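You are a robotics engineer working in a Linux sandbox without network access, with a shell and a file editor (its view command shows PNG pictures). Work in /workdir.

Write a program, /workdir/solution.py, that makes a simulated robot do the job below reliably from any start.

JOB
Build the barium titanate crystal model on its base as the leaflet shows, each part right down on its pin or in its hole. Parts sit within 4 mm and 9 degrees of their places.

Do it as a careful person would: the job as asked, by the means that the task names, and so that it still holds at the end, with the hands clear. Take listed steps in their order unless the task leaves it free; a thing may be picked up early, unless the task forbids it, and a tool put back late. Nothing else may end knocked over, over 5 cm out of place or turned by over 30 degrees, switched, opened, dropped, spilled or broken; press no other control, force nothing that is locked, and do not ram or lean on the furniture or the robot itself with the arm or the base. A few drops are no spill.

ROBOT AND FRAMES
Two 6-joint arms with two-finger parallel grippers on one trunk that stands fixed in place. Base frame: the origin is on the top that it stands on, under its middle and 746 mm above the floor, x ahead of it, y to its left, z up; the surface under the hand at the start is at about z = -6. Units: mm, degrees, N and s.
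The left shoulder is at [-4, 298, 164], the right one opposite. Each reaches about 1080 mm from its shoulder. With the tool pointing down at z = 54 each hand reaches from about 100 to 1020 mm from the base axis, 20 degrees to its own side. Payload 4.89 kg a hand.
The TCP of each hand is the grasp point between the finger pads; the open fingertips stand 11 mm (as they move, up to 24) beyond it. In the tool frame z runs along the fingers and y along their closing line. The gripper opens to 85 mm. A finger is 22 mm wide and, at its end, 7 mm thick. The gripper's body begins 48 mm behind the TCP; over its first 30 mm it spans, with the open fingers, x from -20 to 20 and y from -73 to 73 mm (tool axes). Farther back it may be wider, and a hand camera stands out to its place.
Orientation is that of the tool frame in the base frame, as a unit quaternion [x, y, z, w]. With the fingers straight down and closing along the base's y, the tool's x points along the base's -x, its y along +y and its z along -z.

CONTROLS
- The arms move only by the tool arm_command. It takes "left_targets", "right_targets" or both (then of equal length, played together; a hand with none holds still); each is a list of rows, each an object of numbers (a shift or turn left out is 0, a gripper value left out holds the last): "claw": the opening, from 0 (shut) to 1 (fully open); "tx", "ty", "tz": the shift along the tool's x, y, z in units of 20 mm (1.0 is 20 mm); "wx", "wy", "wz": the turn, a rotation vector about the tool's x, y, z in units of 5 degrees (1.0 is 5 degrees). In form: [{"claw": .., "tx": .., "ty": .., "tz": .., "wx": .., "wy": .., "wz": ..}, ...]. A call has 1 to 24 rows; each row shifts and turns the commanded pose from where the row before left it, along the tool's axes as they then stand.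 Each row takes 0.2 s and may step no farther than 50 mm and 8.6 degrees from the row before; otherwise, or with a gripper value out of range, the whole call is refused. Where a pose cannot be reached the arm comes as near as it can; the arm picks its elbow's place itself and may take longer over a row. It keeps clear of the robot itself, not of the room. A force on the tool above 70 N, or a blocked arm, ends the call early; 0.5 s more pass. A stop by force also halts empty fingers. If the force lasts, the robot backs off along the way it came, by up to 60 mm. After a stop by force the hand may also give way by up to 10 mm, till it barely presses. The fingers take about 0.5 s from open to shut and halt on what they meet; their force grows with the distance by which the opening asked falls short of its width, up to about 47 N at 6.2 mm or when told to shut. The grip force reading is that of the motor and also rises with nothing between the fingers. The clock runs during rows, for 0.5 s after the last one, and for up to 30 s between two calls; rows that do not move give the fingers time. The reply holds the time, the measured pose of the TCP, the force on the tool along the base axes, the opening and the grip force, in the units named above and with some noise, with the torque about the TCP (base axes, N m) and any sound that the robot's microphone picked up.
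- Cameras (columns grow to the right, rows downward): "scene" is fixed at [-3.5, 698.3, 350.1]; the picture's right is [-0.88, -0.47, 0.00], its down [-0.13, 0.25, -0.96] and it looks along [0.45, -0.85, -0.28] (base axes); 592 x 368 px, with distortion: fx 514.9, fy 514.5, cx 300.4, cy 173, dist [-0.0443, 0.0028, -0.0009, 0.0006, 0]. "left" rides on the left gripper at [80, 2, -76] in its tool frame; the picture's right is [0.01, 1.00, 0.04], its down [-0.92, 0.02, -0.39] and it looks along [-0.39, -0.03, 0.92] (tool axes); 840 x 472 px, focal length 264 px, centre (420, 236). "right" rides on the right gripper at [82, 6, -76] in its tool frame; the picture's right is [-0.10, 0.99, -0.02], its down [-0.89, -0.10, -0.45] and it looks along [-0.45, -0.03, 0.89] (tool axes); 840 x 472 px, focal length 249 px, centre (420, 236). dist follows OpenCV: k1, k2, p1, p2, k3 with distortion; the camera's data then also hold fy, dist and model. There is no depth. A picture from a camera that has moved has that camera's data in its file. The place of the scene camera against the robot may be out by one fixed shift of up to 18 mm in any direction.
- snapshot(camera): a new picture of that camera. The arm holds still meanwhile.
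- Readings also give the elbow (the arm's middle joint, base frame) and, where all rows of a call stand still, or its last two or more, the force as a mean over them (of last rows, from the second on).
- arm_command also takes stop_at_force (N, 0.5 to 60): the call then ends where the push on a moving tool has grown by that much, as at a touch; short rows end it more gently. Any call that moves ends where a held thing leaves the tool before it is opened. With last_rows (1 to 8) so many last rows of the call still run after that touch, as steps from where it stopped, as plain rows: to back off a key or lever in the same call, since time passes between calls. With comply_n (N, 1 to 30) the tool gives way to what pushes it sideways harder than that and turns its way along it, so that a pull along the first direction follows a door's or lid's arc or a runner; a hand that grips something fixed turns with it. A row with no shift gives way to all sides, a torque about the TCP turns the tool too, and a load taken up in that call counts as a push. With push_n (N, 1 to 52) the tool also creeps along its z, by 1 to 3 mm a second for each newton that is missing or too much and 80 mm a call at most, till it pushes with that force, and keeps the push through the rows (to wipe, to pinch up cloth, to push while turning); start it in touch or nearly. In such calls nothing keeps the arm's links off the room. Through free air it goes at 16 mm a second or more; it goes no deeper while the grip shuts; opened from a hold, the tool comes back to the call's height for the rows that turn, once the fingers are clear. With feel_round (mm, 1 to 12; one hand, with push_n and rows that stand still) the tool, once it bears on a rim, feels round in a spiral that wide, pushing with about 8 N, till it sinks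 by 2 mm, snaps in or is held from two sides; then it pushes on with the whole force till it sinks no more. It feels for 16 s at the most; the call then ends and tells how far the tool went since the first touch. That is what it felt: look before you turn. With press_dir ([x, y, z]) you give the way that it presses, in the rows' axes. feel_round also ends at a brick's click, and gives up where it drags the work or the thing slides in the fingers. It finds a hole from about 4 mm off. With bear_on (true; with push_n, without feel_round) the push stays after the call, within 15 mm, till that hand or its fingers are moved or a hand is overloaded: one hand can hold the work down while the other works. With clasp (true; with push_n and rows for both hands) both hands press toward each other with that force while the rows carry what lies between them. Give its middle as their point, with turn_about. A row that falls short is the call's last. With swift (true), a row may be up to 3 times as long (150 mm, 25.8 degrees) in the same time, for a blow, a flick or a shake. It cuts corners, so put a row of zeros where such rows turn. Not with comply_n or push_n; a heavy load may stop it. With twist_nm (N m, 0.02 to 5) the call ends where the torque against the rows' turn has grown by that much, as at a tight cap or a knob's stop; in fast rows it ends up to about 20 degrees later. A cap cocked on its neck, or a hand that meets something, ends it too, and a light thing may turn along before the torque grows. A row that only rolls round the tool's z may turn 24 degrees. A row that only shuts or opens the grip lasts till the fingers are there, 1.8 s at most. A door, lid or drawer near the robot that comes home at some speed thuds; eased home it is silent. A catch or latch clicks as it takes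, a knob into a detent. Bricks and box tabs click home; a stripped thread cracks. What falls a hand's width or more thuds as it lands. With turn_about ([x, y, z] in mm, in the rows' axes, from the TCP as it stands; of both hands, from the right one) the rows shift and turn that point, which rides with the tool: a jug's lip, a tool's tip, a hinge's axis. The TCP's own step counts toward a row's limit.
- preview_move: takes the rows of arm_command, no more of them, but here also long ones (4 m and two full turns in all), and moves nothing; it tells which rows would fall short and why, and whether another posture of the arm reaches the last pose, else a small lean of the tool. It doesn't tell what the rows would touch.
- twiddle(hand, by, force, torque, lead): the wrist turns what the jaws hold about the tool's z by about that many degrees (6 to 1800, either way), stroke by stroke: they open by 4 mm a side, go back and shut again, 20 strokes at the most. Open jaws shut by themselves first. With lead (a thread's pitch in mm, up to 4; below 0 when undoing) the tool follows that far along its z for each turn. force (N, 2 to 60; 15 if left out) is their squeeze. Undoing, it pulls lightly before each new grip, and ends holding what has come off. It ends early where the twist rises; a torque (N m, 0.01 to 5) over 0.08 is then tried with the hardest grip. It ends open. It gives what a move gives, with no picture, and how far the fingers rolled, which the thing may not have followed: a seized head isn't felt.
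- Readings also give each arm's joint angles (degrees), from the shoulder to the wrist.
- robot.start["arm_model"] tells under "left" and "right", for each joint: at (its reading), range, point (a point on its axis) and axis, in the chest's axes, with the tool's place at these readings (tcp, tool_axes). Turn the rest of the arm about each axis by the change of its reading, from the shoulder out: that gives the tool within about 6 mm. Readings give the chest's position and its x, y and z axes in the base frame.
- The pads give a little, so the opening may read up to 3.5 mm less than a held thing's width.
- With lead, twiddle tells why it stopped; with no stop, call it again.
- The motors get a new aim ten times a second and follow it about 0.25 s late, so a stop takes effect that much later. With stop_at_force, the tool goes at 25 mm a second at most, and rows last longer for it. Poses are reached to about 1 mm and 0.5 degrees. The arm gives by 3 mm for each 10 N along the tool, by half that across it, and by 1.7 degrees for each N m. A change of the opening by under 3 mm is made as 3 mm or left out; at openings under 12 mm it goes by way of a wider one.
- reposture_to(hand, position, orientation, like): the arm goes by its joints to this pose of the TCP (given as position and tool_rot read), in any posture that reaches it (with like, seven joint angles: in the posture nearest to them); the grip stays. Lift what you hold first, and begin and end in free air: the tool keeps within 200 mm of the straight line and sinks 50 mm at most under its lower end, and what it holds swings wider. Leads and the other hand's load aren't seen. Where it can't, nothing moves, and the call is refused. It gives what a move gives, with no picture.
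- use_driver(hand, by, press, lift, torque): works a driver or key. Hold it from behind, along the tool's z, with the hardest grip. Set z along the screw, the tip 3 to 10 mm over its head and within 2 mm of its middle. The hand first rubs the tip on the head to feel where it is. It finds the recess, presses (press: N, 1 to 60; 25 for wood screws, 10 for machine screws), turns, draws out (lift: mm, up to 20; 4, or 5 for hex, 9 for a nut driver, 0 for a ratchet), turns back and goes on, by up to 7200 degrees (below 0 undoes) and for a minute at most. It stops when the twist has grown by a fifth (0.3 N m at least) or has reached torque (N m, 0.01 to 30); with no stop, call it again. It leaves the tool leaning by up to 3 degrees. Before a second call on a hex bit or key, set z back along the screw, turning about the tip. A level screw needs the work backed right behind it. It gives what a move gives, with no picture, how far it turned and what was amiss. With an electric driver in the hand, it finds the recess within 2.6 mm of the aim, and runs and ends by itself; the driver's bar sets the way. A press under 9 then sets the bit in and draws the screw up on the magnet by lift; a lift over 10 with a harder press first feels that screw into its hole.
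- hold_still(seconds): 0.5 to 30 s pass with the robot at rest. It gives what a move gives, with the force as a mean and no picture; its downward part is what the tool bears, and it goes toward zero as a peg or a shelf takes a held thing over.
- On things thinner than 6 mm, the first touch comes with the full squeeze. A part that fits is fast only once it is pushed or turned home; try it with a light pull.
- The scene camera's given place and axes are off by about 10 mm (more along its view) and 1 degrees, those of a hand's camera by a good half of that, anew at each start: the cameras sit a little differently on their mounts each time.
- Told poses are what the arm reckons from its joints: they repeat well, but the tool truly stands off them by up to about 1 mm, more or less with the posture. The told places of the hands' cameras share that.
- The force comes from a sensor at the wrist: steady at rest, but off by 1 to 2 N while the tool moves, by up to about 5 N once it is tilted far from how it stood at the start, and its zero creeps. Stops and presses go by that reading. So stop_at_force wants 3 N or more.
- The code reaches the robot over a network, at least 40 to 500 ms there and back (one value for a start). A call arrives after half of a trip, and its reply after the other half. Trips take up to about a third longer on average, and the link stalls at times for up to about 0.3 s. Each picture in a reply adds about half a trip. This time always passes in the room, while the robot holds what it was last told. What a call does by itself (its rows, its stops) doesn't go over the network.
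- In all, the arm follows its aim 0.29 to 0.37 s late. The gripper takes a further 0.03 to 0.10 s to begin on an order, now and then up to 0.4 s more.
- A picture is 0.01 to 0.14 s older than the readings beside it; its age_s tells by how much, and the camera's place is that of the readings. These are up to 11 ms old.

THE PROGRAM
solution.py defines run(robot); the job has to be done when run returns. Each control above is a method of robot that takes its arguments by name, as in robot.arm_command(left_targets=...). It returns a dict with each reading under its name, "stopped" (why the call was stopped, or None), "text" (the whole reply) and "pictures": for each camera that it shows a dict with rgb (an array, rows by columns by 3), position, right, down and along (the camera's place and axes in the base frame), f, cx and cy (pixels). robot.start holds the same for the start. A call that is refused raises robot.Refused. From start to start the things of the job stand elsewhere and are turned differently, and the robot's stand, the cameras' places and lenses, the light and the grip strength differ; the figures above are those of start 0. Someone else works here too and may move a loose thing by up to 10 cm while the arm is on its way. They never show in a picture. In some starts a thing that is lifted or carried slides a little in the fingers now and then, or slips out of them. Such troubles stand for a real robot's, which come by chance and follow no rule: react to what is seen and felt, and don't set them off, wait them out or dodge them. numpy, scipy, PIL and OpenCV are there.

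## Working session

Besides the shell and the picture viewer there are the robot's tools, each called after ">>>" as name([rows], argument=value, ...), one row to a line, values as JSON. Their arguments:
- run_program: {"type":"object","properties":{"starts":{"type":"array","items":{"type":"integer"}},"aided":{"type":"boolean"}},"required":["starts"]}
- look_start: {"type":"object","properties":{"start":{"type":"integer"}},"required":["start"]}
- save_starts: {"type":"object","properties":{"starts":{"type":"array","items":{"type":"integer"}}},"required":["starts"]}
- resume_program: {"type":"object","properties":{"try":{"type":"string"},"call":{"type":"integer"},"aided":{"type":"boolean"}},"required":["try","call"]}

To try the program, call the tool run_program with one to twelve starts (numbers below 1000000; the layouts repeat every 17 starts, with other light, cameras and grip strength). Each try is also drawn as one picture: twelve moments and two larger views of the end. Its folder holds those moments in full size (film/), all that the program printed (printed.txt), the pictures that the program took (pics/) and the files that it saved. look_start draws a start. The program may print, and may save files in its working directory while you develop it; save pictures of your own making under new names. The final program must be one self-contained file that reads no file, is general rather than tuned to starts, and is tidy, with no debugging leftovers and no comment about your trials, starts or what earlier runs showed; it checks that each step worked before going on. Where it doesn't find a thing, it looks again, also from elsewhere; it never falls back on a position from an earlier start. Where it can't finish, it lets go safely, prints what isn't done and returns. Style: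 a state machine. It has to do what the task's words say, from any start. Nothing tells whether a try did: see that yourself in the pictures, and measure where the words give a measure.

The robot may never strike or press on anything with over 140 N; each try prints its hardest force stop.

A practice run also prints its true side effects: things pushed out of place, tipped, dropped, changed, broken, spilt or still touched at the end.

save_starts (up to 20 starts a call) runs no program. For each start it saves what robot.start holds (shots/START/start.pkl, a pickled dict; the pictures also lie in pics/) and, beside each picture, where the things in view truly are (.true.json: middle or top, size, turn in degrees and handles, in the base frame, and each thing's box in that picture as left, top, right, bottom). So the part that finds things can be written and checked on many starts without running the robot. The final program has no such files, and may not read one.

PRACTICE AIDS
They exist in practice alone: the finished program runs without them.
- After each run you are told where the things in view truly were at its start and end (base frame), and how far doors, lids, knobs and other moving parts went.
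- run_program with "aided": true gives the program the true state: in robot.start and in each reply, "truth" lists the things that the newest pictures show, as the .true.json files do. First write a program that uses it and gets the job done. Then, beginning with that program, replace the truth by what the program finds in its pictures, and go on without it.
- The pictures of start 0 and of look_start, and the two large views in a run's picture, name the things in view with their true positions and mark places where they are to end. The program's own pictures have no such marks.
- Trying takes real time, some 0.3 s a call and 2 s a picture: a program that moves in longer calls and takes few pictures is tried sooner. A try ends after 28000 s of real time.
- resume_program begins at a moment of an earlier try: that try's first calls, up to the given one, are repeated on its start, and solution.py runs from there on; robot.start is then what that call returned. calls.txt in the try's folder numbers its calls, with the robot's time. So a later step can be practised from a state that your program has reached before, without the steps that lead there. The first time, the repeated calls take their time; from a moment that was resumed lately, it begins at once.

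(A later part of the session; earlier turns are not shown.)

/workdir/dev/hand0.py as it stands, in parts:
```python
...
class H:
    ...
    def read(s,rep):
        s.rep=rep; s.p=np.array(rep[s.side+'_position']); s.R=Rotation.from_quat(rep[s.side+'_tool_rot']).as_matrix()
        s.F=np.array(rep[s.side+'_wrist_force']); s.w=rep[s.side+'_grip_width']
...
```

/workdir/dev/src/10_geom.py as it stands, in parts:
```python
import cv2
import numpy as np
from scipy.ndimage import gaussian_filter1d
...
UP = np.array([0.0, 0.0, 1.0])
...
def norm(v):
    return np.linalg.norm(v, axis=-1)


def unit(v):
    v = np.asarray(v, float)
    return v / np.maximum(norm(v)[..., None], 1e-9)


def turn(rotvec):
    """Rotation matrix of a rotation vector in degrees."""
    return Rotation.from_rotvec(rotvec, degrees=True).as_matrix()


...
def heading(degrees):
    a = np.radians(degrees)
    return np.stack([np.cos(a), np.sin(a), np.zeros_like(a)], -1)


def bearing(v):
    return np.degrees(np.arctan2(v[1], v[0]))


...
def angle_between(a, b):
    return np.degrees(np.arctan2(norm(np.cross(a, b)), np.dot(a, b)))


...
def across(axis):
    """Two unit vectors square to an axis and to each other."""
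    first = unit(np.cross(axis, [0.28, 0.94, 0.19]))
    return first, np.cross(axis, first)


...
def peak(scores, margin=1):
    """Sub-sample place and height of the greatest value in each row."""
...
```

View /workdir/tmp/a.png

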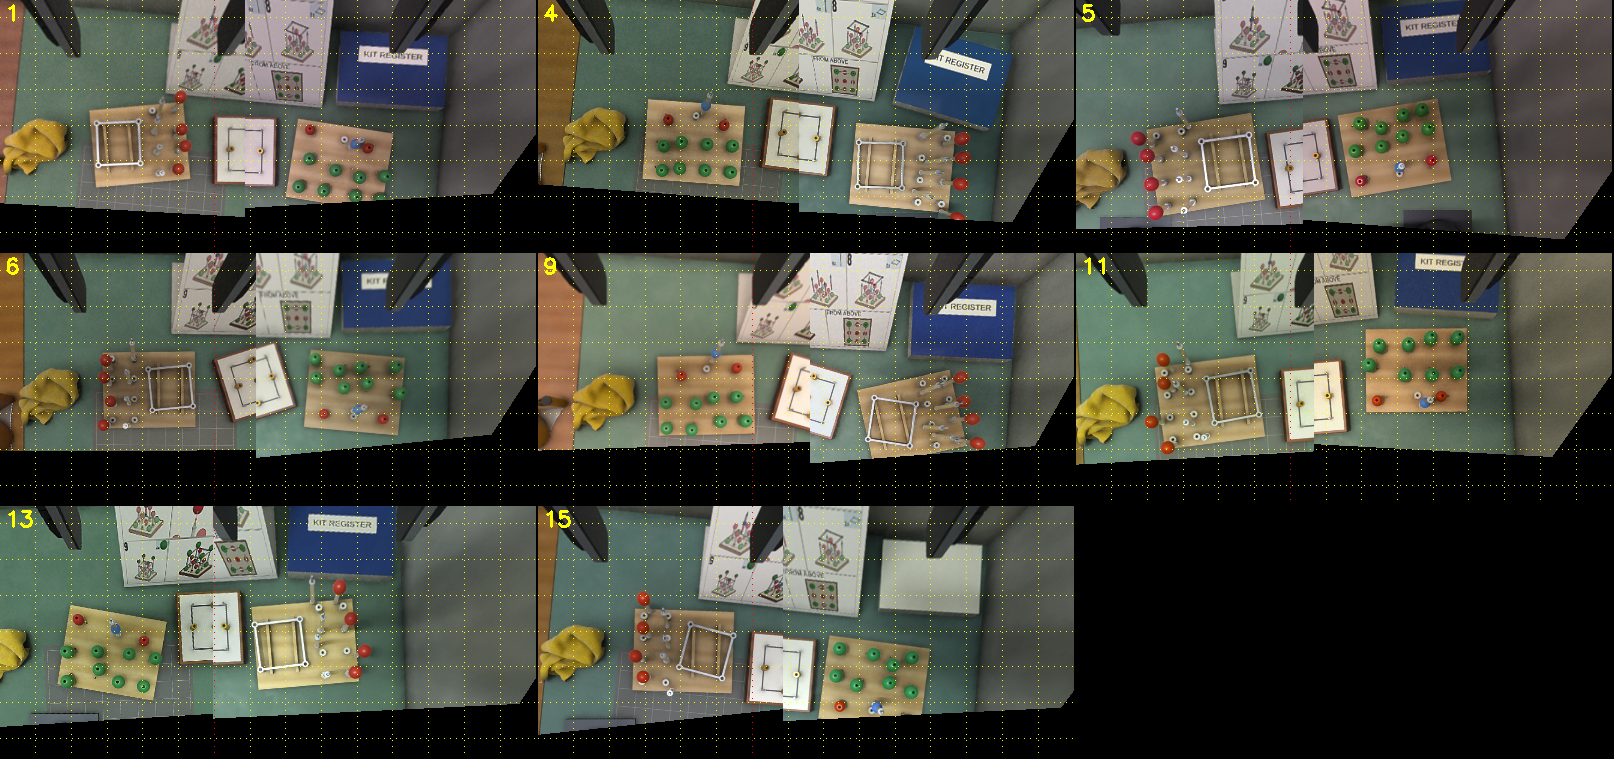

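```bash
cd /workdir
cat > dev/src/20_view.py <<'EOF'
# ---------------------------------------------------------------- pictures

def brightness(rgb):
    return rgb @ np.array([0.299, 0.587, 0.114], np.float32)


def greenness(rgb):
    return (rgb[..., 1] - np.maximum(rgb[..., 0], rgb[..., 2])) / (rgb[..., 1] + 12)


def redness(rgb):
    return (rgb[..., 0] - np.maximum(rgb[..., 1], rgb[..., 2])) / (rgb[..., 0] + 12)


def blueness(rgb):
    return (rgb[..., 2] - np.maximum(rgb[..., 0], 0.75 * rgb[..., 1])) / (rgb[..., 2] + 12)


def warmth(rgb):
    return (rgb[..., 0] - rgb[..., 2]) / (rgb[..., 0] + 12)


class Mount:
    """How a hand camera really sits against its told place, and the gains that undo its colour cast."""

    def __init__(self):
        self.set(np.zeros(6))
        self.gains = np.ones(3, np.float32)

    def set(self, error):
        self.error = np.array(error, float)
        self.shift, self.rotation = self.error[:3], turn(self.error[3:])


class View:
    """One picture of a hand camera with its corrected place, and the grippers as they then stood."""

    def __init__(self, picture, mount, grippers=()):
        self.raw = np.asarray(picture["rgb"], np.float32)
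        self.told_axes = np.array([picture["right"], picture["down"], picture["along"]], float)
        self.told_eye = np.array(picture["position"], float)
        self.focal = picture["f"]
        self.middle = np.array([picture["cx"], picture["cy"]]) - 0.5
        self.size = np.array(self.raw.shape[1::-1])
        self.mount = mount
        self.grippers = list(grippers)
        self.offset = np.zeros(3)
        self.balance()

    def balance(self):
        self.rgb = self.raw * self.mount.gains
        smooth = cv2.GaussianBlur(np.log(self.rgb + 25), (0, 0), 0.8)
        self.slopes = [cv2.Sobel(smooth, cv2.CV_32F, *order, scale=0.125) for order in ((1, 0), (0, 1))]

    @property
    def eye(self):
        return self.told_eye + self.mount.shift @ self.told_axes + self.offset

    @property
    def axes(self):
        return self.mount.rotation @ self.told_axes

    def project(self, points):
        local = (points - self.eye) @ self.axes.T
        return local[..., :2] / np.maximum(local[..., 2:], 1e-3) * self.focal + self.middle

    def inside(self, pixels, margin=4):
        return ((pixels > margin) & (pixels < self.size - 1 - margin)).all(-1)

    def sample(self, pixels, image=None):
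        image = self.rgb if image is None else image
        flat = np.clip(pixels, -9, 9999).astype(np.float32).reshape(-1, 2)
        grid = np.pad(flat, ((0, 1024 - len(flat) % 1024), (0, 0))).reshape(-1, 1024, 2)
        values = cv2.remap(image, grid, None, cv2.INTER_LINEAR, borderMode=cv2.BORDER_REPLICATE)
        return values.reshape(-1, 3)[:len(flat)].reshape(pixels.shape[:-1] + (3,))

    def colours(self, points):
        return self.sample(self.project(points))

    def sees(self, points, solids):
        """Which points lie in the picture with none of the solids or grippers before them."""
        seen = self.inside(self.project(points))
        ranges, rays = norm(self.eye - points), unit(self.eye - points)
        steps = np.r_[0.7:10:0.7, 10:330:2.5]
        for solid in [*solids, *self.grippers]:
            centre, radius = solid.bounds()
            near = np.flatnonzero(seen & (norm(np.cross(centre - points, rays)) < radius))
            along = ((centre - points[near]) * rays[near]).sum(1)
            ray, step = np.nonzero((abs(steps - along[:, None]) < radius) & (steps < ranges[near, None] - 50))
            blocked = solid.distance(points[near[ray]] + steps[step, None] * rays[near[ray]]) < -0.25
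            seen[near[ray[blocked]]] = False
        return seen

    def normals(self, points, tangents, outward):
        """Pixels of points on an outline, and the outline's outward normals in the picture."""
        pixels = self.project(points)
        normals = unit(self.project(points + 0.1 * tangents) - pixels)[..., ::-1] * [1, -1]
        side = ((self.project(points + 0.1 * outward) - pixels) * normals).sum(-1)
        return pixels, normals * np.where(side < 0, -1, 1)[..., None]

    def edginess(self, pixels, normals):
        """From -1 to 1: how much the picture changes across an outline rather than along it."""
        du, dv = (self.sample(pixels, slope) for slope in self.slopes)
        nu, nv = normals[..., :1].astype(np.float32), normals[..., 1:].astype(np.float32)
        return np.tanh((norm(du * nu + dv * nv) - 2 * norm(dv * nu - du * nv)) / 0.06) * self.inside(pixels, 1)

    def edges(self, pixels, normals, reach, shade=None):
        """The edge within reach along each normal, where shade falls or, with no shade, any colour changes.

        Gives the offsets in pixels and weights from 0 to 1."""
        offsets = np.arange(-reach - 3, reach + 3.01, 0.25)
        aside = np.arange(-1, 2)[:, None] * (normals[:, ::-1] * [1, -1])[:, None, None]
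        rgb = self.sample(pixels[:, None, None] + offsets[:, None, None] * normals[:, None, None] + aside).mean(2)
        if shade is None:
            fall = norm(gaussian_filter1d(rgb, 3, axis=1, order=1)) / 6
        else:
            fall = -gaussian_filter1d(shade(rgb), 3, axis=1, order=1) / (2.5 if shade is brightness else 0.008)
        place, steepness = peak(fall, 12)
        offset = offsets[0] + 0.25 * place
        return offset, np.clip(1.25 * steepness - 0.25, 0, 1) * (abs(offset) < reach - 0.2)


EOF
cat > dev/src/30_solids.py <<'EOF'
# ---------------------------------------------------------------- the kit

# The kit's measures in mm at scale 1; its scale is measured on the base.
HALF_CELL, HALF_PLATE, HALF_BASE, BASE_HEIGHT = 60.0, 92.0, 100.0, 21.0
TRAY_HEIGHT, BORE = 10.0, 3.5


@dataclass(frozen=True)
class Kind:
    """A kind of part. Heights run along its axis from its lowest point."""
    name: str
    length: float
    grip_height: float
    grip_width: float
    shafts: tuple = ()      # (from, to, radius)
    ball: tuple = None      # (height, radius)
    shade: object = None    # the measure of the ball's colour
    drilled: bool = False
    reversible: bool = True


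GREEN = Kind("green ball", 34.0, 17.0, 36.0, ball=(17.0, 18.0), shade=greenness, drilled=True)
RED = Kind("drilled red ball", 27.2, 13.6, 30.0, ball=(13.6, 15.0), shade=redness, drilled=True)
STALK = Kind("stalked red ball", 90.0, 75.0, 30.0, ((0, 12, 3), (12, 13.5, 6.5), (13.5, 61, 5)),
             (75.0, 15.0), redness, reversible=False)
CENTRE = Kind("blue centre ball", 116.8, 104.0, 13.0,
              ((0, 12, 3), (12, 13.5, 6.5), (13.5, 103.3, 5), (103.3, 104.8, 6.5), (104.8, 116.8, 3)),
              (58.4, 12.0), blueness)
ROD = Kind("corner rod", 113.0, 96.2, 13.0,
           ((0, 15, 3), (15, 16.5, 6.5), (16.5, 95.5, 5), (95.5, 97, 6.5), (97, 113, 3)))
FRAME = Kind("square frame", 4.0, 2.0, 5.5)

Outline = namedtuple("Outline", "points tangents outward shade")


def box_distance(offsets, half):
    beyond = abs(offsets) - half
    return norm(np.maximum(beyond, 0)) + np.minimum(beyond.max(-1), 0)


def cylinder_distance(radial, height, low, high, radius):
    return box_distance(np.stack([radial, height - (low + high) / 2], -1), [radius, (high - low) / 2])


def circle(centre, axis, radius, count, shade=None, inward=False):
    first, second = across(axis)
    angles = np.linspace(0, 2 * np.pi, count, endpoint=False)[:, None]
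    outward = np.cos(angles) * first + np.sin(angles) * second
    return Outline(centre + radius * outward, np.cross(axis, outward), -outward if inward else outward, shade)


def straight(start, tangent, lengths, outward, shade=None):
    points = start + np.asarray(lengths)[:, None] * tangent
    return Outline(points, np.broadcast_to(tangent, points.shape), np.broadcast_to(outward, points.shape), shade)


def joined(outlines):
    return Outline(*(np.concatenate([line[i] for line in outlines]) for i in range(3)), outlines[0].shade)


class Solid:
    """A rigid thing with a pose. Subclasses give its signed distance in its own axes and its outlines."""
    middle, radius = np.zeros(3), 1e4

    def __init__(self, origin, axes, scale=1.0):
        self.origin, self.axes, self.scale = np.array(origin, float), np.array(axes, float), scale

    @property
    def axis(self):
        return self.axes[:, 2]

    def at(self, local):
        return self.origin + self.scale * np.asarray(local, float) @ self.axes.T

    def local(self, points):
        return (points - self.origin) @ self.axes / self.scale

    def bounds(self):
        return self.at(self.middle), self.radius * self.scale

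    def distance(self, points):
        return self.own_distance(self.local(points)) * self.scale

    def moved(self, shift, rotation=np.eye(3), pivot=None):
        """A copy, turned about the pivot and then shifted."""
        pivot = self.origin if pivot is None else pivot
        other = copy(self)
        other.origin, other.axes = pivot + rotation @ (self.origin - pivot) + shift, rotation @ self.axes
        return other

    def sides(self):
        """Outward direction and tangent of each of the four sides."""
        x, y = self.axes[:, 0], self.axes[:, 1]
        return (x, y), (y, -x), (-x, -y), (-y, x)


class Box(Solid):
    def __init__(self, origin, axes, half):
        super().__init__(origin, axes)
        self.half = np.array(half, float)
        self.radius = norm(self.half)

    def own_distance(self, local):
        return box_distance(local, self.half)


class Base(Solid):
    """The model's base; its origin is the middle of the white plate."""
    radius = 145.0

    def own_distance(self, local):
        folded, height = abs(local[..., :2]), local[..., 2]
        pins = np.minimum(norm(folded), norm(folded - HALF_CELL))
        sockets = np.minimum(norm(folded - [HALF_CELL, 0]), norm(folded - [0, HALF_CELL]))
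        board = box_distance(local + UP * BASE_HEIGHT / 2, [HALF_BASE, HALF_BASE, BASE_HEIGHT / 2])
        return np.minimum.reduce([board, cylinder_distance(pins, height, 0, 15, 3),
                                  cylinder_distance(sockets, height, 0, 14, 8)])

    def outlines(self, eye):
        lines = []
        for out, along in self.sides():
            for offset, lengths, dark_side in ((HALF_CELL - 2, np.r_[-50:-13:6, 14:51:6], out),
                                               (HALF_CELL + 2, np.r_[-50:-13:6, 14:51:6], -out),
                                               (HALF_PLATE, np.r_[-84:85:8], out)):
                lines.append(straight(self.origin + self.scale * offset * out, along, self.scale * lengths,
                                      dark_side, brightness))
        return [joined(lines)]


class Part(Solid):
    """A ball or rod of the kit, round about its z axis."""

    def __init__(self, kind, origin, axes, scale):
        super().__init__(origin, axes, scale)
        self.kind = kind
        self.middle, self.radius = UP * kind.length / 2, kind.length / 2 + 3

    def level(self, height):
        return self.at(UP * height)

    @property
    def centre(self):
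        return self.at(self.middle)

    @property
    def tilt(self):
        return angle_between(self.axis, UP)

    def reversed(self):
        return self.moved(0, turn(180 * self.axes[:, 0]), self.centre)

    def own_distance(self, local):
        radial, height = norm(local[..., :2]), local[..., 2]
        distances = [cylinder_distance(radial, height, *shaft) for shaft in self.kind.shafts]
        if self.kind.ball:
            ball = np.hypot(radial, height - self.kind.ball[0]) - self.kind.ball[1]
            distances.append(np.maximum(ball, 6 - radial) if self.kind.drilled else ball)
        return np.minimum.reduce(distances)

    def cloud(self):
        """Spheres that fill the part: centres and radii."""
        beads = [(h, radius) for low, high, radius in self.kind.shafts for h in np.arange(low + 1, high, 5)]
        heights, radii = np.array(beads + ([self.kind.ball] if self.kind.ball else [])).T
        return self.at(heights[:, None] * UP), radii * self.scale

    def outlines(self, eye):
        kind, scale, lines = self.kind, self.scale, []
        if kind.ball:
            centre, radius = self.level(kind.ball[0]), kind.ball[1] * scale
            sine, toward = radius / norm(eye - centre), unit(eye - centre)
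            rim = circle(centre + radius * sine * toward, toward, radius * np.sqrt(1 - sine ** 2), 48, kind.shade)
            whole = abs((rim.points - centre) @ self.axis) < 0.9 * radius
            lines.append(Outline(*(values[whole] for values in rim[:3]), rim.shade))
            facing = toward @ self.axis
            if kind.drilled and abs(facing) > 0.6:
                mouth = centre + np.sign(facing) * (kind.length / 2 - 1.2) * scale * self.axis
                lines.append(circle(mouth, self.axis, BORE * scale, 16, brightness, inward=True))
        side, metal = unit(np.cross(self.axis, eye - self.origin)), []
        for low, high, radius in kind.shafts:
            if high - low < 3:
                for height, sign in ((low, -1), (high, 1)):
                    rim = circle(self.level(height), self.axis, radius * scale, 20)
                    rays = eye - rim.points
                    outer = (rays * rim.outward).sum(1) * sign * (rays @ self.axis) < 0
                    metal.append(Outline(*(values[outer] for values in rim[:3]), None))
            else:
                lengths = scale * np.arange(low + 1.5, high - 1, 2.5 if radius > 4 else 1.5)
                metal += [straight(self.origin + radius * scale * out, self.axis, lengths, out) for out in (side, -side)]
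        return lines + ([joined(metal)] if metal else [])


class Frame(Part):
    """The square frame; its origin is the middle of its underside."""
    HALF_BAR, RING, HOLE = 2.75, 8.0, 4.0

    def __init__(self, origin, axes, scale):
        super().__init__(FRAME, origin, axes, scale)
        self.radius = 96.0

    def own_distance(self, local):
        folded = abs(local[..., :2])
        from_ring = norm(folded - HALF_CELL)
        flat = np.minimum(abs(box_distance(folded, HALF_CELL)) - self.HALF_BAR, from_ring - self.RING)
        beyond = np.stack([np.maximum(flat, self.HOLE - from_ring),
                           abs(local[..., 2] - FRAME.length / 2) - FRAME.length / 2], -1)
        return norm(np.maximum(beyond, 0)) + np.minimum(beyond.max(-1), 0)

    def rings(self):
        return np.array([self.origin + HALF_CELL * self.scale * (out + along) for out, along in self.sides()])

    def cloud(self):
        lengths = np.arange(-HALF_CELL, HALF_CELL, 6)
        points = [self.centre + self.scale * (HALF_CELL * out + lengths[:, None] * along) for out, along in self.sides()]
        return np.concatenate(points), np.tile(np.where(lengths == -HALF_CELL, self.RING, 3.5), 4)

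    def outlines(self, eye):
        lines, scale = [], self.scale
        for (out, along), ring in zip(self.sides(), self.rings()):
            for sign in (1, -1):
                start = self.origin + scale * (HALF_CELL + sign * self.HALF_BAR) * out
                lines.append(straight(start, along, scale * np.r_[-49:50:4.9], sign * out))
            lines.append(circle(ring, self.axis, self.RING * scale, 20))
        flat = joined(lines)
        from_above = (eye - self.origin) @ self.axis > 0
        upper = (((eye - flat.points) * flat.outward).sum(1) < 0) == from_above
        points = flat.points + upper[:, None] * FRAME.length * scale * self.axis
        free = self.distance(flat.points + flat.outward + self.axis) > 0.5
        return [Outline(points[free], flat.tangents[free], flat.outward[free], None)]


class Tray(Solid):
    """A wooden tray; its origin is the middle of its top. Posts are (x, y, radius, height) on it."""

    def __init__(self, origin, axes, scale, half, posts=()):
        super().__init__(origin, axes, scale)
        self.half, self.posts = np.array(half, float), posts
        self.radius = norm(self.half) + 5

    def own_distance(self, local):
        distances = [box_distance(local + UP * TRAY_HEIGHT / 2, [*self.half, TRAY_HEIGHT / 2])]
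        distances += [cylinder_distance(norm(local[..., :2] - [x, y]), local[..., 2], 0, height, radius)
                      for x, y, radius, height in self.posts]
        return np.minimum.reduce(distances)

    def outlines(self, eye):
        lines = []
        for i, (out, along) in enumerate(self.sides()):
            start = self.origin + self.scale * self.half[i % 2] * out
            if (eye - start) @ out > 0:
                start = start - UP * TRAY_HEIGHT * self.scale
            lines.append(straight(start, along, self.scale * self.half[1 - i % 2] * np.r_[-0.9:0.91:0.1], out, warmth))
        return [joined(lines)]


EOF
cat > dev/src/40_fit.py <<'EOF'
# ---------------------------------------------------------------- fitting things to pictures

Fit = namedtuple("Fit", "thing support count")


def measure_outlines(thing, view, solids, reach, sharp):
    """The visible outline points of a thing with their normals, the offsets of the edges found, and weights."""
    found = []
    for line in thing.outlines(view.eye):
        seen = view.sees(line.points, [thing, *solids])
        if seen.any():
            pixels, normals = view.normals(*(values[seen] for values in line[:3]))
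            shade = None if sharp and line.shade is not brightness else line.shade
            found.append((line.points[seen], normals, *view.edges(pixels, normals, reach, shade)))
    return [np.concatenate(values) for values in zip(*found)]


def fit(thing, views, solids, doubt, pivot=None, axes=np.eye(3), reaches=(6, 3, 2)):
    """Move a thing until its outlines lie on the edges in the views.

    doubt: how far it may be off, in mm along the given axes and in degrees about them at the pivot.
    The support is the share of its visible outline that was found."""
    pivot = thing.origin if pivot is None else pivot
    stiffness, motion, fitted = 1 / np.maximum(doubt, 1e-3) ** 2, np.zeros(6), thing
    for reach in reaches:
        rows = []
        for view in views:
            found = measure_outlines(fitted, view, solids, reach, sharp=reach < 3)
            if found:
                points, normals, offsets, weights = found
                pixels = view.project(points)
                by_shift = np.stack([((view.project(points + 0.01 * axis) - pixels) * normals).sum(1) / 0.01
                                     for axis in axes.T], 1)
                by_turn = np.radians(np.cross((points - pivot) @ axes - motion[:3], by_shift))
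                rows.append(np.c_[by_shift, by_turn, offsets, weights])
        if not rows:
            return Fit(thing, 0.0, 0)
        rows = np.concatenate(rows)
        slopes, offsets, weights, step = rows[:, :6], rows[:, 6], rows[:, 7], np.zeros(6)
        for width in reach * np.array([1, 0.6, 0.4, 0.25, 0.2, 0.2]):
            trust = weights / (1 + ((offsets - slopes @ step) / width) ** 2)
            step = np.linalg.solve((slopes.T * trust) @ slopes + np.diag(stiffness),
                                   (slopes.T * trust) @ offsets - stiffness * motion)
        motion = motion + step
        fitted = thing.moved(axes @ motion[:3], turn(axes @ motion[3:]), pivot)
    return Fit(fitted, np.mean((abs(offsets - slopes @ step) < 0.9) & (weights > 0.05)), len(offsets))


def match_flat(views, centre, extent, step, yaws, shade, templates):
    """The best place for one of some flat templates near a centre: score, place, yaw and the template's index."""
    ticks = np.arange(-extent, extent + step / 2, step)
    best = (-np.inf,)
    for yaw in yaws:
        grid = centre + ticks[:, None, None] * heading(yaw) + ticks[None, :, None] * heading(yaw + 90)
        total, count = 0, 0
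        for view in views:
            pixels = view.project(grid)
            seen = view.inside(pixels, 0)
            total, count = total + shade(view.sample(pixels)) * seen, count + seen
        image = (total / np.maximum(count, 1)).astype(np.float32)
        for index, template in enumerate(templates):
            scores = cv2.matchTemplate(image, template.astype(np.float32), cv2.TM_CCOEFF_NORMED)
            i, j = np.unravel_index(scores.argmax(), scores.shape)
            if scores[i, j] > best[0]:
                best = (scores[i, j], grid[i + template.shape[0] // 2, j + template.shape[1] // 2], yaw, index)
    return best


def flat_grid(half, step):
    """Distances from the middle along both axes for the cells of a template."""
    ticks = [abs(np.arange(-int(h / step), int(h / step) + 1)) * step for h in half]
    return np.stack(np.meshgrid(*ticks, indexing="ij"), -1)


def find_base(views, centre, extent, scales):
    """The base, roughly, by its white plate, dark square and sockets."""
    step, templates = 2.5, []
    for scale in scales:
        cells = flat_grid((HALF_BASE, HALF_BASE), step / scale)
        out, along = cells.max(-1), cells.min(-1)
        white = (out < HALF_PLATE) & (abs(out - HALF_CELL) > 2) & (np.hypot(out - HALF_CELL, along) > 9)
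        templates.append(cv2.GaussianBlur(white.astype(np.float32), (0, 0), 0.8))
    score, place, yaw, index = match_flat(views, centre, extent, step, np.arange(-45, 45, 3.0),
                                          lambda rgb: rgb[..., 2], templates)
    return Base(place, turn([0, 0, yaw]), scales[index]), score


def calibrate(base, views):
    """Solve for a camera's mount together with the base's pose and scale. Gives the base as a Fit."""
    mount, found = views[0].mount, []
    for view in views:
        rough = fit(base, [view], [], [20, 20, 20, 1, 1, 5], reaches=(14, 8, 4, 3, 2))
        if rough.support > 0.6:
            points, normals, offsets, weights = measure_outlines(rough.thing, view, [], 2, sharp=True)
            found.append((view, rough.thing.local(points), normals, weights,
                          view.project(points) + offsets[:, None] * normals))
    if len(found) < 4:
        return Fit(base, 0.0, len(found))

    def posed(x):
        mount.set(x[5:])
        return Base(x[:3], turn([0, 0, x[3]]), x[4] / 100)

    def misfit(x):
        trial = posed(x)
        return np.concatenate([((view.project(trial.at(local)) - pixels) * normals).sum(1) * weights
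                               for view, local, normals, weights, pixels in found])

    x = np.r_[base.origin, bearing(base.axes[:, 0]), 100 * base.scale, mount.error]
    for width in (5.0, 0.3):
        x = least_squares(misfit, x, loss="soft_l1", f_scale=width).x
    return Fit(posed(x), np.mean(abs(misfit(x)) < 0.7), len(found))


def plate_gains(base, views):
    """Colour gains that make the base's white plate neutral."""
    spots = base.at([[x, y, 0] for x in (-76, -35, 25, 76) for y in (-76, -35, 25, 76)])
    rgb = np.concatenate([view.sample(view.project(spots), view.raw)[view.sees(spots, [])] for view in views])
    rgb = rgb[rgb.max(1) <= max(245, np.percentile(rgb.max(1), 20))]
    return np.median(rgb.mean(1, keepdims=True) / np.maximum(rgb, 1), 0).astype(np.float32)


EOF
python3 - <<'EOF'
s=open('/workdir/dev/src/10_geom.py').read()
s=s.replace("import cv2\n","from collections import namedtuple\nfrom copy import copy\nfrom dataclasses import dataclass\n\nimport cv2\n")
open('/workdir/dev/src/10_geom.py','w').write(s)
EOF
cat > dev/src/35_gripper.py <<'EOF'
# ---------------------------------------------------------------- the robot's shape

MAX_WIDTH = 85.0
CAMERA_PLACE = np.array([80.0, 0.0, -76.0])


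def fingertip(width):
    """How far the fingertips stand beyond the TCP; they swing on links as they close."""
    return np.sqrt(57.5 ** 2 - (width / 2 - 5.7) ** 2) - 33.0


@lru_cache(maxsize=None)
def gripper_shape(width):
    """Boxes (low and high corners) of the gripper's +y half, and spheres that cover its whole surface."""
    gap, tip = width / 2, fingertip(width)
    pieces = (((-11, gap, tip - 38), (11, gap + 7.5, tip), 3.7, 0),
              ((-8, gap + 7, tip - 40), (8, gap + 14, tip - 5), 4.5, 0),
              ((-19.5, gap + 1, tip - 56), (19.5, gap + 15, tip - 38), 7, 1),
              ((-14, gap + 10, tip - 62), (14, gap + 33, tip - 42), 8, 2),
              ((-20, 7, -60), (20, gap / 2 + 52, min(tip - 54, -44)), 12, 4),
              ((-20, 0, -100), (20, 73, -48), 14, 5),
              ((-38, 0, -200), (38, 40, -75), 16, 4),
              ((38, 0, -118), (108, 26, -60), 14, 6))
    points, radii = [], []
    for low, high, spacing, radius in pieces:
        ticks = [np.linspace(a, b, int(np.ceil((b - a) / spacing)) + 1) for a, b in zip(low, high)]
        grid = np.stack(np.meshgrid(*ticks), -1).reshape(-1, 3)
        grid = grid[((grid == high) | ((grid == low) & (grid != 0))).any(1)]
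        points += [grid, grid * [1, -1, 1]]
        radii.append(np.full(2 * len(grid), float(radius)))
    boxes = np.array([piece[:2] for piece in pieces], float)
    boxes[boxes[:, 0, 1] == 0, 0, 1] = -10
    return boxes, np.concatenate(points), np.concatenate(radii)


class Gripper(Solid):
    """A gripper with its camera; its origin is the TCP."""
    middle, radius = np.array([20.0, 0.0, -80.0]), 145.0

    def __init__(self, origin, axes, width):
        super().__init__(origin, axes)
        self.boxes, self.points, self.radii = gripper_shape(round(2 * float(width)) / 2)

    def own_distance(self, local):
        folded = np.stack([local[..., 0], abs(local[..., 1]), local[..., 2]], -1)
        return np.minimum.reduce([box_distance(folded - (low + high) / 2, (high - low) / 2) for low, high in self.boxes])

    def cloud(self):
        return self.at(self.points), self.radii


class Link:
    """A link of an arm, as a capsule."""

    def __init__(self, start, end, radius):
        self.start, self.end, self.radius = start, end, radius

    def bounds(self):
        return (self.start + self.end) / 2, norm(self.end - self.start) / 2 + self.radius

    def distance(self, points):
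        span = self.end - self.start
        share = np.clip((points - self.start) @ span / (span @ span), 0, 1)
        return norm(points - self.start - share[..., None] * span) - self.radius

    def cloud(self):
        points = np.linspace(self.start, self.end, int(norm(self.end - self.start) / 20) + 2)
        return points, np.full(len(points), self.radius + 6.0)


def clearance(bodies, solids, enough=40.0):
    """The least gap between some bodies and some solids, counted up to enough."""
    clouds = [body.cloud() for body in bodies]
    points, radii = (np.concatenate(values) for values in zip(*clouds))
    least = enough
    for solid in solids:
        centre, radius = solid.bounds()
        near = norm(points - centre) < radius + radii + max(least, 0)
        if near.any():
            least = min(least, (solid.distance(points[near]) - radii[near]).min())
    return least


EOF
sed -i 's/^from dataclasses import dataclass/from dataclasses import dataclass\nfrom functools import lru_cache/' dev/src/10_geom.py
cat > dev/t4.py <<'EOF'
exec(open('dev/util.py').read())
import time
out={}
for s in (1,3,4,5,6,8,9,10,11,13,15,16):
    L=pickle.load(open(f'runs/006_start{s}/log.pkl','rb'))
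    tb=[t for t in L[0]['truth'] if 'base' in t['name']][0]
    print(s,tb['centre'][:2],tb['foot_top_z'][0],tb['yaw']+90,tb['size'][0])
    out[s]={}
    for side in ('left','right'):
        t0=time.time(); m=Mount()
        V=lambda tag:[View(l['pic'],m,[Gripper(*h) for h in l['hands'].values()]) for l in L if l['side']==side and l['tag']==tag]
        b,sc=find_base(V('home'),np.array([340,-60,14.]),330,(.9,.94,.98,1.02,1.06))
        f=calibrate(b,V('base')+V('home')); b=f.thing; m.gains=plate_gains(b,V('base'))
        print('   %.2f'%sc,b.origin,'tab %.1f yaw %.2f size %.1f sup %.2f n %d'%(b.origin[2]-21*b.scale,bearing(b.axes[:,0]),200*b.scale,f.support,f.count),m.error,m.gains,'%.1fs'%(time.time()-t0))
        out[s][side]=(m.error,m.gains,b.origin,b.axes,b.scale)
pickle.dump(out,open('tmp/cal6.pkl','wb'))
EOF
python3 dev/t4.py
```

```text
1 [331.0, -85.0] -2.0 -1.0 187.0
   0.89 [330.98 -84.89  17.27] tab -2.5 yaw -1.31 size 188.1 sup 0.95 n 5 [ 3.15  1.66 -4.55  0.8   0.19 -0.58] [0.96 0.99 1.05] 0.8s
   0.84 [330.39 -84.15  16.62] tab -3.1 yaw -1.16 size 187.6 sup 0.99 n 5 [-2.71 -1.55  4.08  0.66 -0.18 -0.26] [0.96 1.04 1.01] 0.8s
3 [372.0, 19.0] -6.0 -7.0 188.0
   0.86 [371.54  19.33  13.79] tab -6.0 yaw -6.45 size 188.3 sup 1.00 n 5 [ 6.52 -3.45 -0.62 -0.03  0.21 -0.2 ] [0.89 1.05 1.08] 0.8s
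   0.80 [371.01  19.37  13.77] tab -6.0 yaw -6.60 size 188.3 sup 1.00 n 5 [ 2.43  1.63  5.9   0.26 -0.35  0.09] [0.97 1.01 1.03] 0.8s
4 [367.0, -128.0] -1.0 -7.0 193.0
   0.83 [ 366.79 -127.67   19.33] tab -1.0 yaw -6.73 size 193.6 sup 1.00 n 5 [-2.35  2.47 -7.09 -0.08 -0.24  0.3 ] [0.95 0.96 1.1 ] 0.8s
   0.88 [ 366.58 -127.27   19.14] tab -1.2 yaw -6.72 size 194.0 sup 1.00 n 5 [-1.64  3.28  1.77 -0.08 -0.37 -0.05] [0.99 0.98 1.04] 0.8s
5 [302.0, -35.0] -2.0 9.0 200.0
   0.88 [301.03 -34.61  19.6 ] tab -1.4 yaw 8.60 size 200.4 sup 1.00 n 4 [-6.4   0.8  17.51  0.76 -0.62  0.31] [0.98 1.01 1.01] 0.8s
   0.88 [301.75 -34.78  19.79] tab -1.3 yaw 8.60 size 200.5 sup 1.00 n 5 [-5.77 -0.74 -5.19  0.12  0.44 -0.16] [0.93 1.04 1.04] 0.8s
6 [380.0, -115.0] -8.0 18.0 187.0
   0.85 [ 380.28 -115.     12.2 ] tab -7.5 yaw 17.57 size 187.4 sup 1.00 n 4 [  0.79   1.36 -18.32  -0.75   0.37   0.08] [0.95 0.99 1.06] 0.7s
   0.91 [ 380.31 -115.22   12.08] tab -7.7 yaw 17.46 size 188.2 sup 0.98 n 5 [-1.99  4.33 -4.62 -0.33 -0.04  0.03] [0.98 0.98 1.04] 0.8s
8 [340.0, -148.0] -6.0 -4.0 192.0
   0.84 [ 340.45 -148.89   14.89] tab -5.3 yaw -4.16 size 192.4 sup 1.00 n 5 [-0.18 -1.57  9.11 -0.16 -0.26  0.23] [0.96 0.98 1.07] 0.8s
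   0.87 [ 340.68 -148.36   14.22] tab -6.0 yaw -4.07 size 192.6 sup 0.96 n 5 [-5.91 -1.02 11.38  0.35  0.16 -0.01] [0.92 0.97 1.13] 0.8s
9 [345.0, -159.0] -4.0 -16.0 187.0
   0.81 [ 346.01 -158.29   16.13] tab -3.6 yaw -16.33 size 187.7 sup 0.92 n 5 [-3.   -1.66 -0.23 -0.07 -0.   -0.05] [0.92 1.   1.1 ] 0.7s
   0.89 [ 345.42 -158.35   16.34] tab -3.3 yaw -16.38 size 186.8 sup 1.00 n 5 [-1.1   0.99 -4.8   0.48 -0.65  0.18] [0.99 0.99 1.02] 0.7s
10 [381.0, -28.0] -4.0 -1.0 191.0
   0.86 [381.23 -28.2   16.82] tab -3.3 yaw -1.21 size 191.8 sup 0.98 n 5 [-2.6   2.15 12.86 -0.16  0.01  0.24] [1.02 0.96 1.03] 0.8s
   0.84 [381.06 -27.96  16.47] tab -3.6 yaw -1.27 size 191.4 sup 1.00 n 5 [ -0.81  -9.4  -12.97   0.09   0.1   -0.14] [0.97 0.96 1.07] 0.8s
11 [339.0, -64.0] -9.0 5.0 195.0
   0.88 [338.98 -64.17  11.75] tab -8.8 yaw 4.87 size 195.6 sup 0.98 n 5 [4.46 2.89 6.15 0.64 0.05 0.29] [0.98 0.94 1.09] 0.8s
   0.88 [339.35 -64.69  11.74] tab -8.8 yaw 4.72 size 195.7 sup 1.00 n 5 [-6.07  0.19  3.74 -0.41 -0.16 -0.17] [0.91 0.97 1.14] 0.7s
13 [396.0, 6.0] -6.0 3.0 193.0
   0.79 [396.61   5.53  15.52] tab -4.8 yaw 3.03 size 193.3 sup 1.00 n 5 [-0.99 -1.67 -8.97 -0.78  0.32 -0.01] [1.01 0.96 1.04] 0.8s
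   0.87 [396.51   5.08  14.74] tab -5.6 yaw 3.03 size 193.4 sup 1.00 n 5 [ 1.14 -3.16  7.62 -0.14  0.05  0.29] [1.02 0.97 1.02] 0.8s
15 [295.0, -84.0] -10.0 -5.0 196.0
   0.83 [294.53 -83.57  10.85] tab -9.7 yaw -4.56 size 195.8 sup 0.99 n 5 [-2.58  3.09 -2.44  0.07  0.18  0.1 ] [0.99 0.99 1.02] 0.8s
   0.85 [294.77 -83.88  10.32] tab -10.3 yaw -4.73 size 196.3 sup 1.00 n 5 [-2.2   3.12  9.81  0.55  0.43 -0.02] [1.01 0.97 1.02] 0.8s
16 [323.0, -129.0] -6.0 -6.0 204.0
   0.83 [ 323.21 -129.22   15.56] tab -5.9 yaw -6.15 size 204.6 sup 0.99 n 5 [ 2.96 -5.02  1.88  0.19 -0.22 -0.06] [1.03 0.93 1.04] 0.8s
   0.87 [ 323.13 -129.85   15.8 ] tab -5.6 yaw -6.02 size 204.3 sup 0.96 n 5 [-0.17 -4.03  2.94  0.01 -0.53  0.15] [1.03 0.98 1.  ] 0.8s
```

```bash
cd /workdir; ls; ls dev dev/src; wc -l dev/src/*
```

```text
dev
pics
runs
shots
solution.py
start0
tmp
dev:
base.py
cal0.py
cal1.py
hand0.py
mont.py
src
t1.py
t2.py
t3.py
t4.py
util.py

dev/src:
10_geom.py
20_view.py
30_solids.py
35_gripper.py
40_fit.py
   79 dev/src/10_geom.py
  122 dev/src/20_view.py
  254 dev/src/30_solids.py
   83 dev/src/35_gripper.py
  122 dev/src/40_fit.py
  660 total
```

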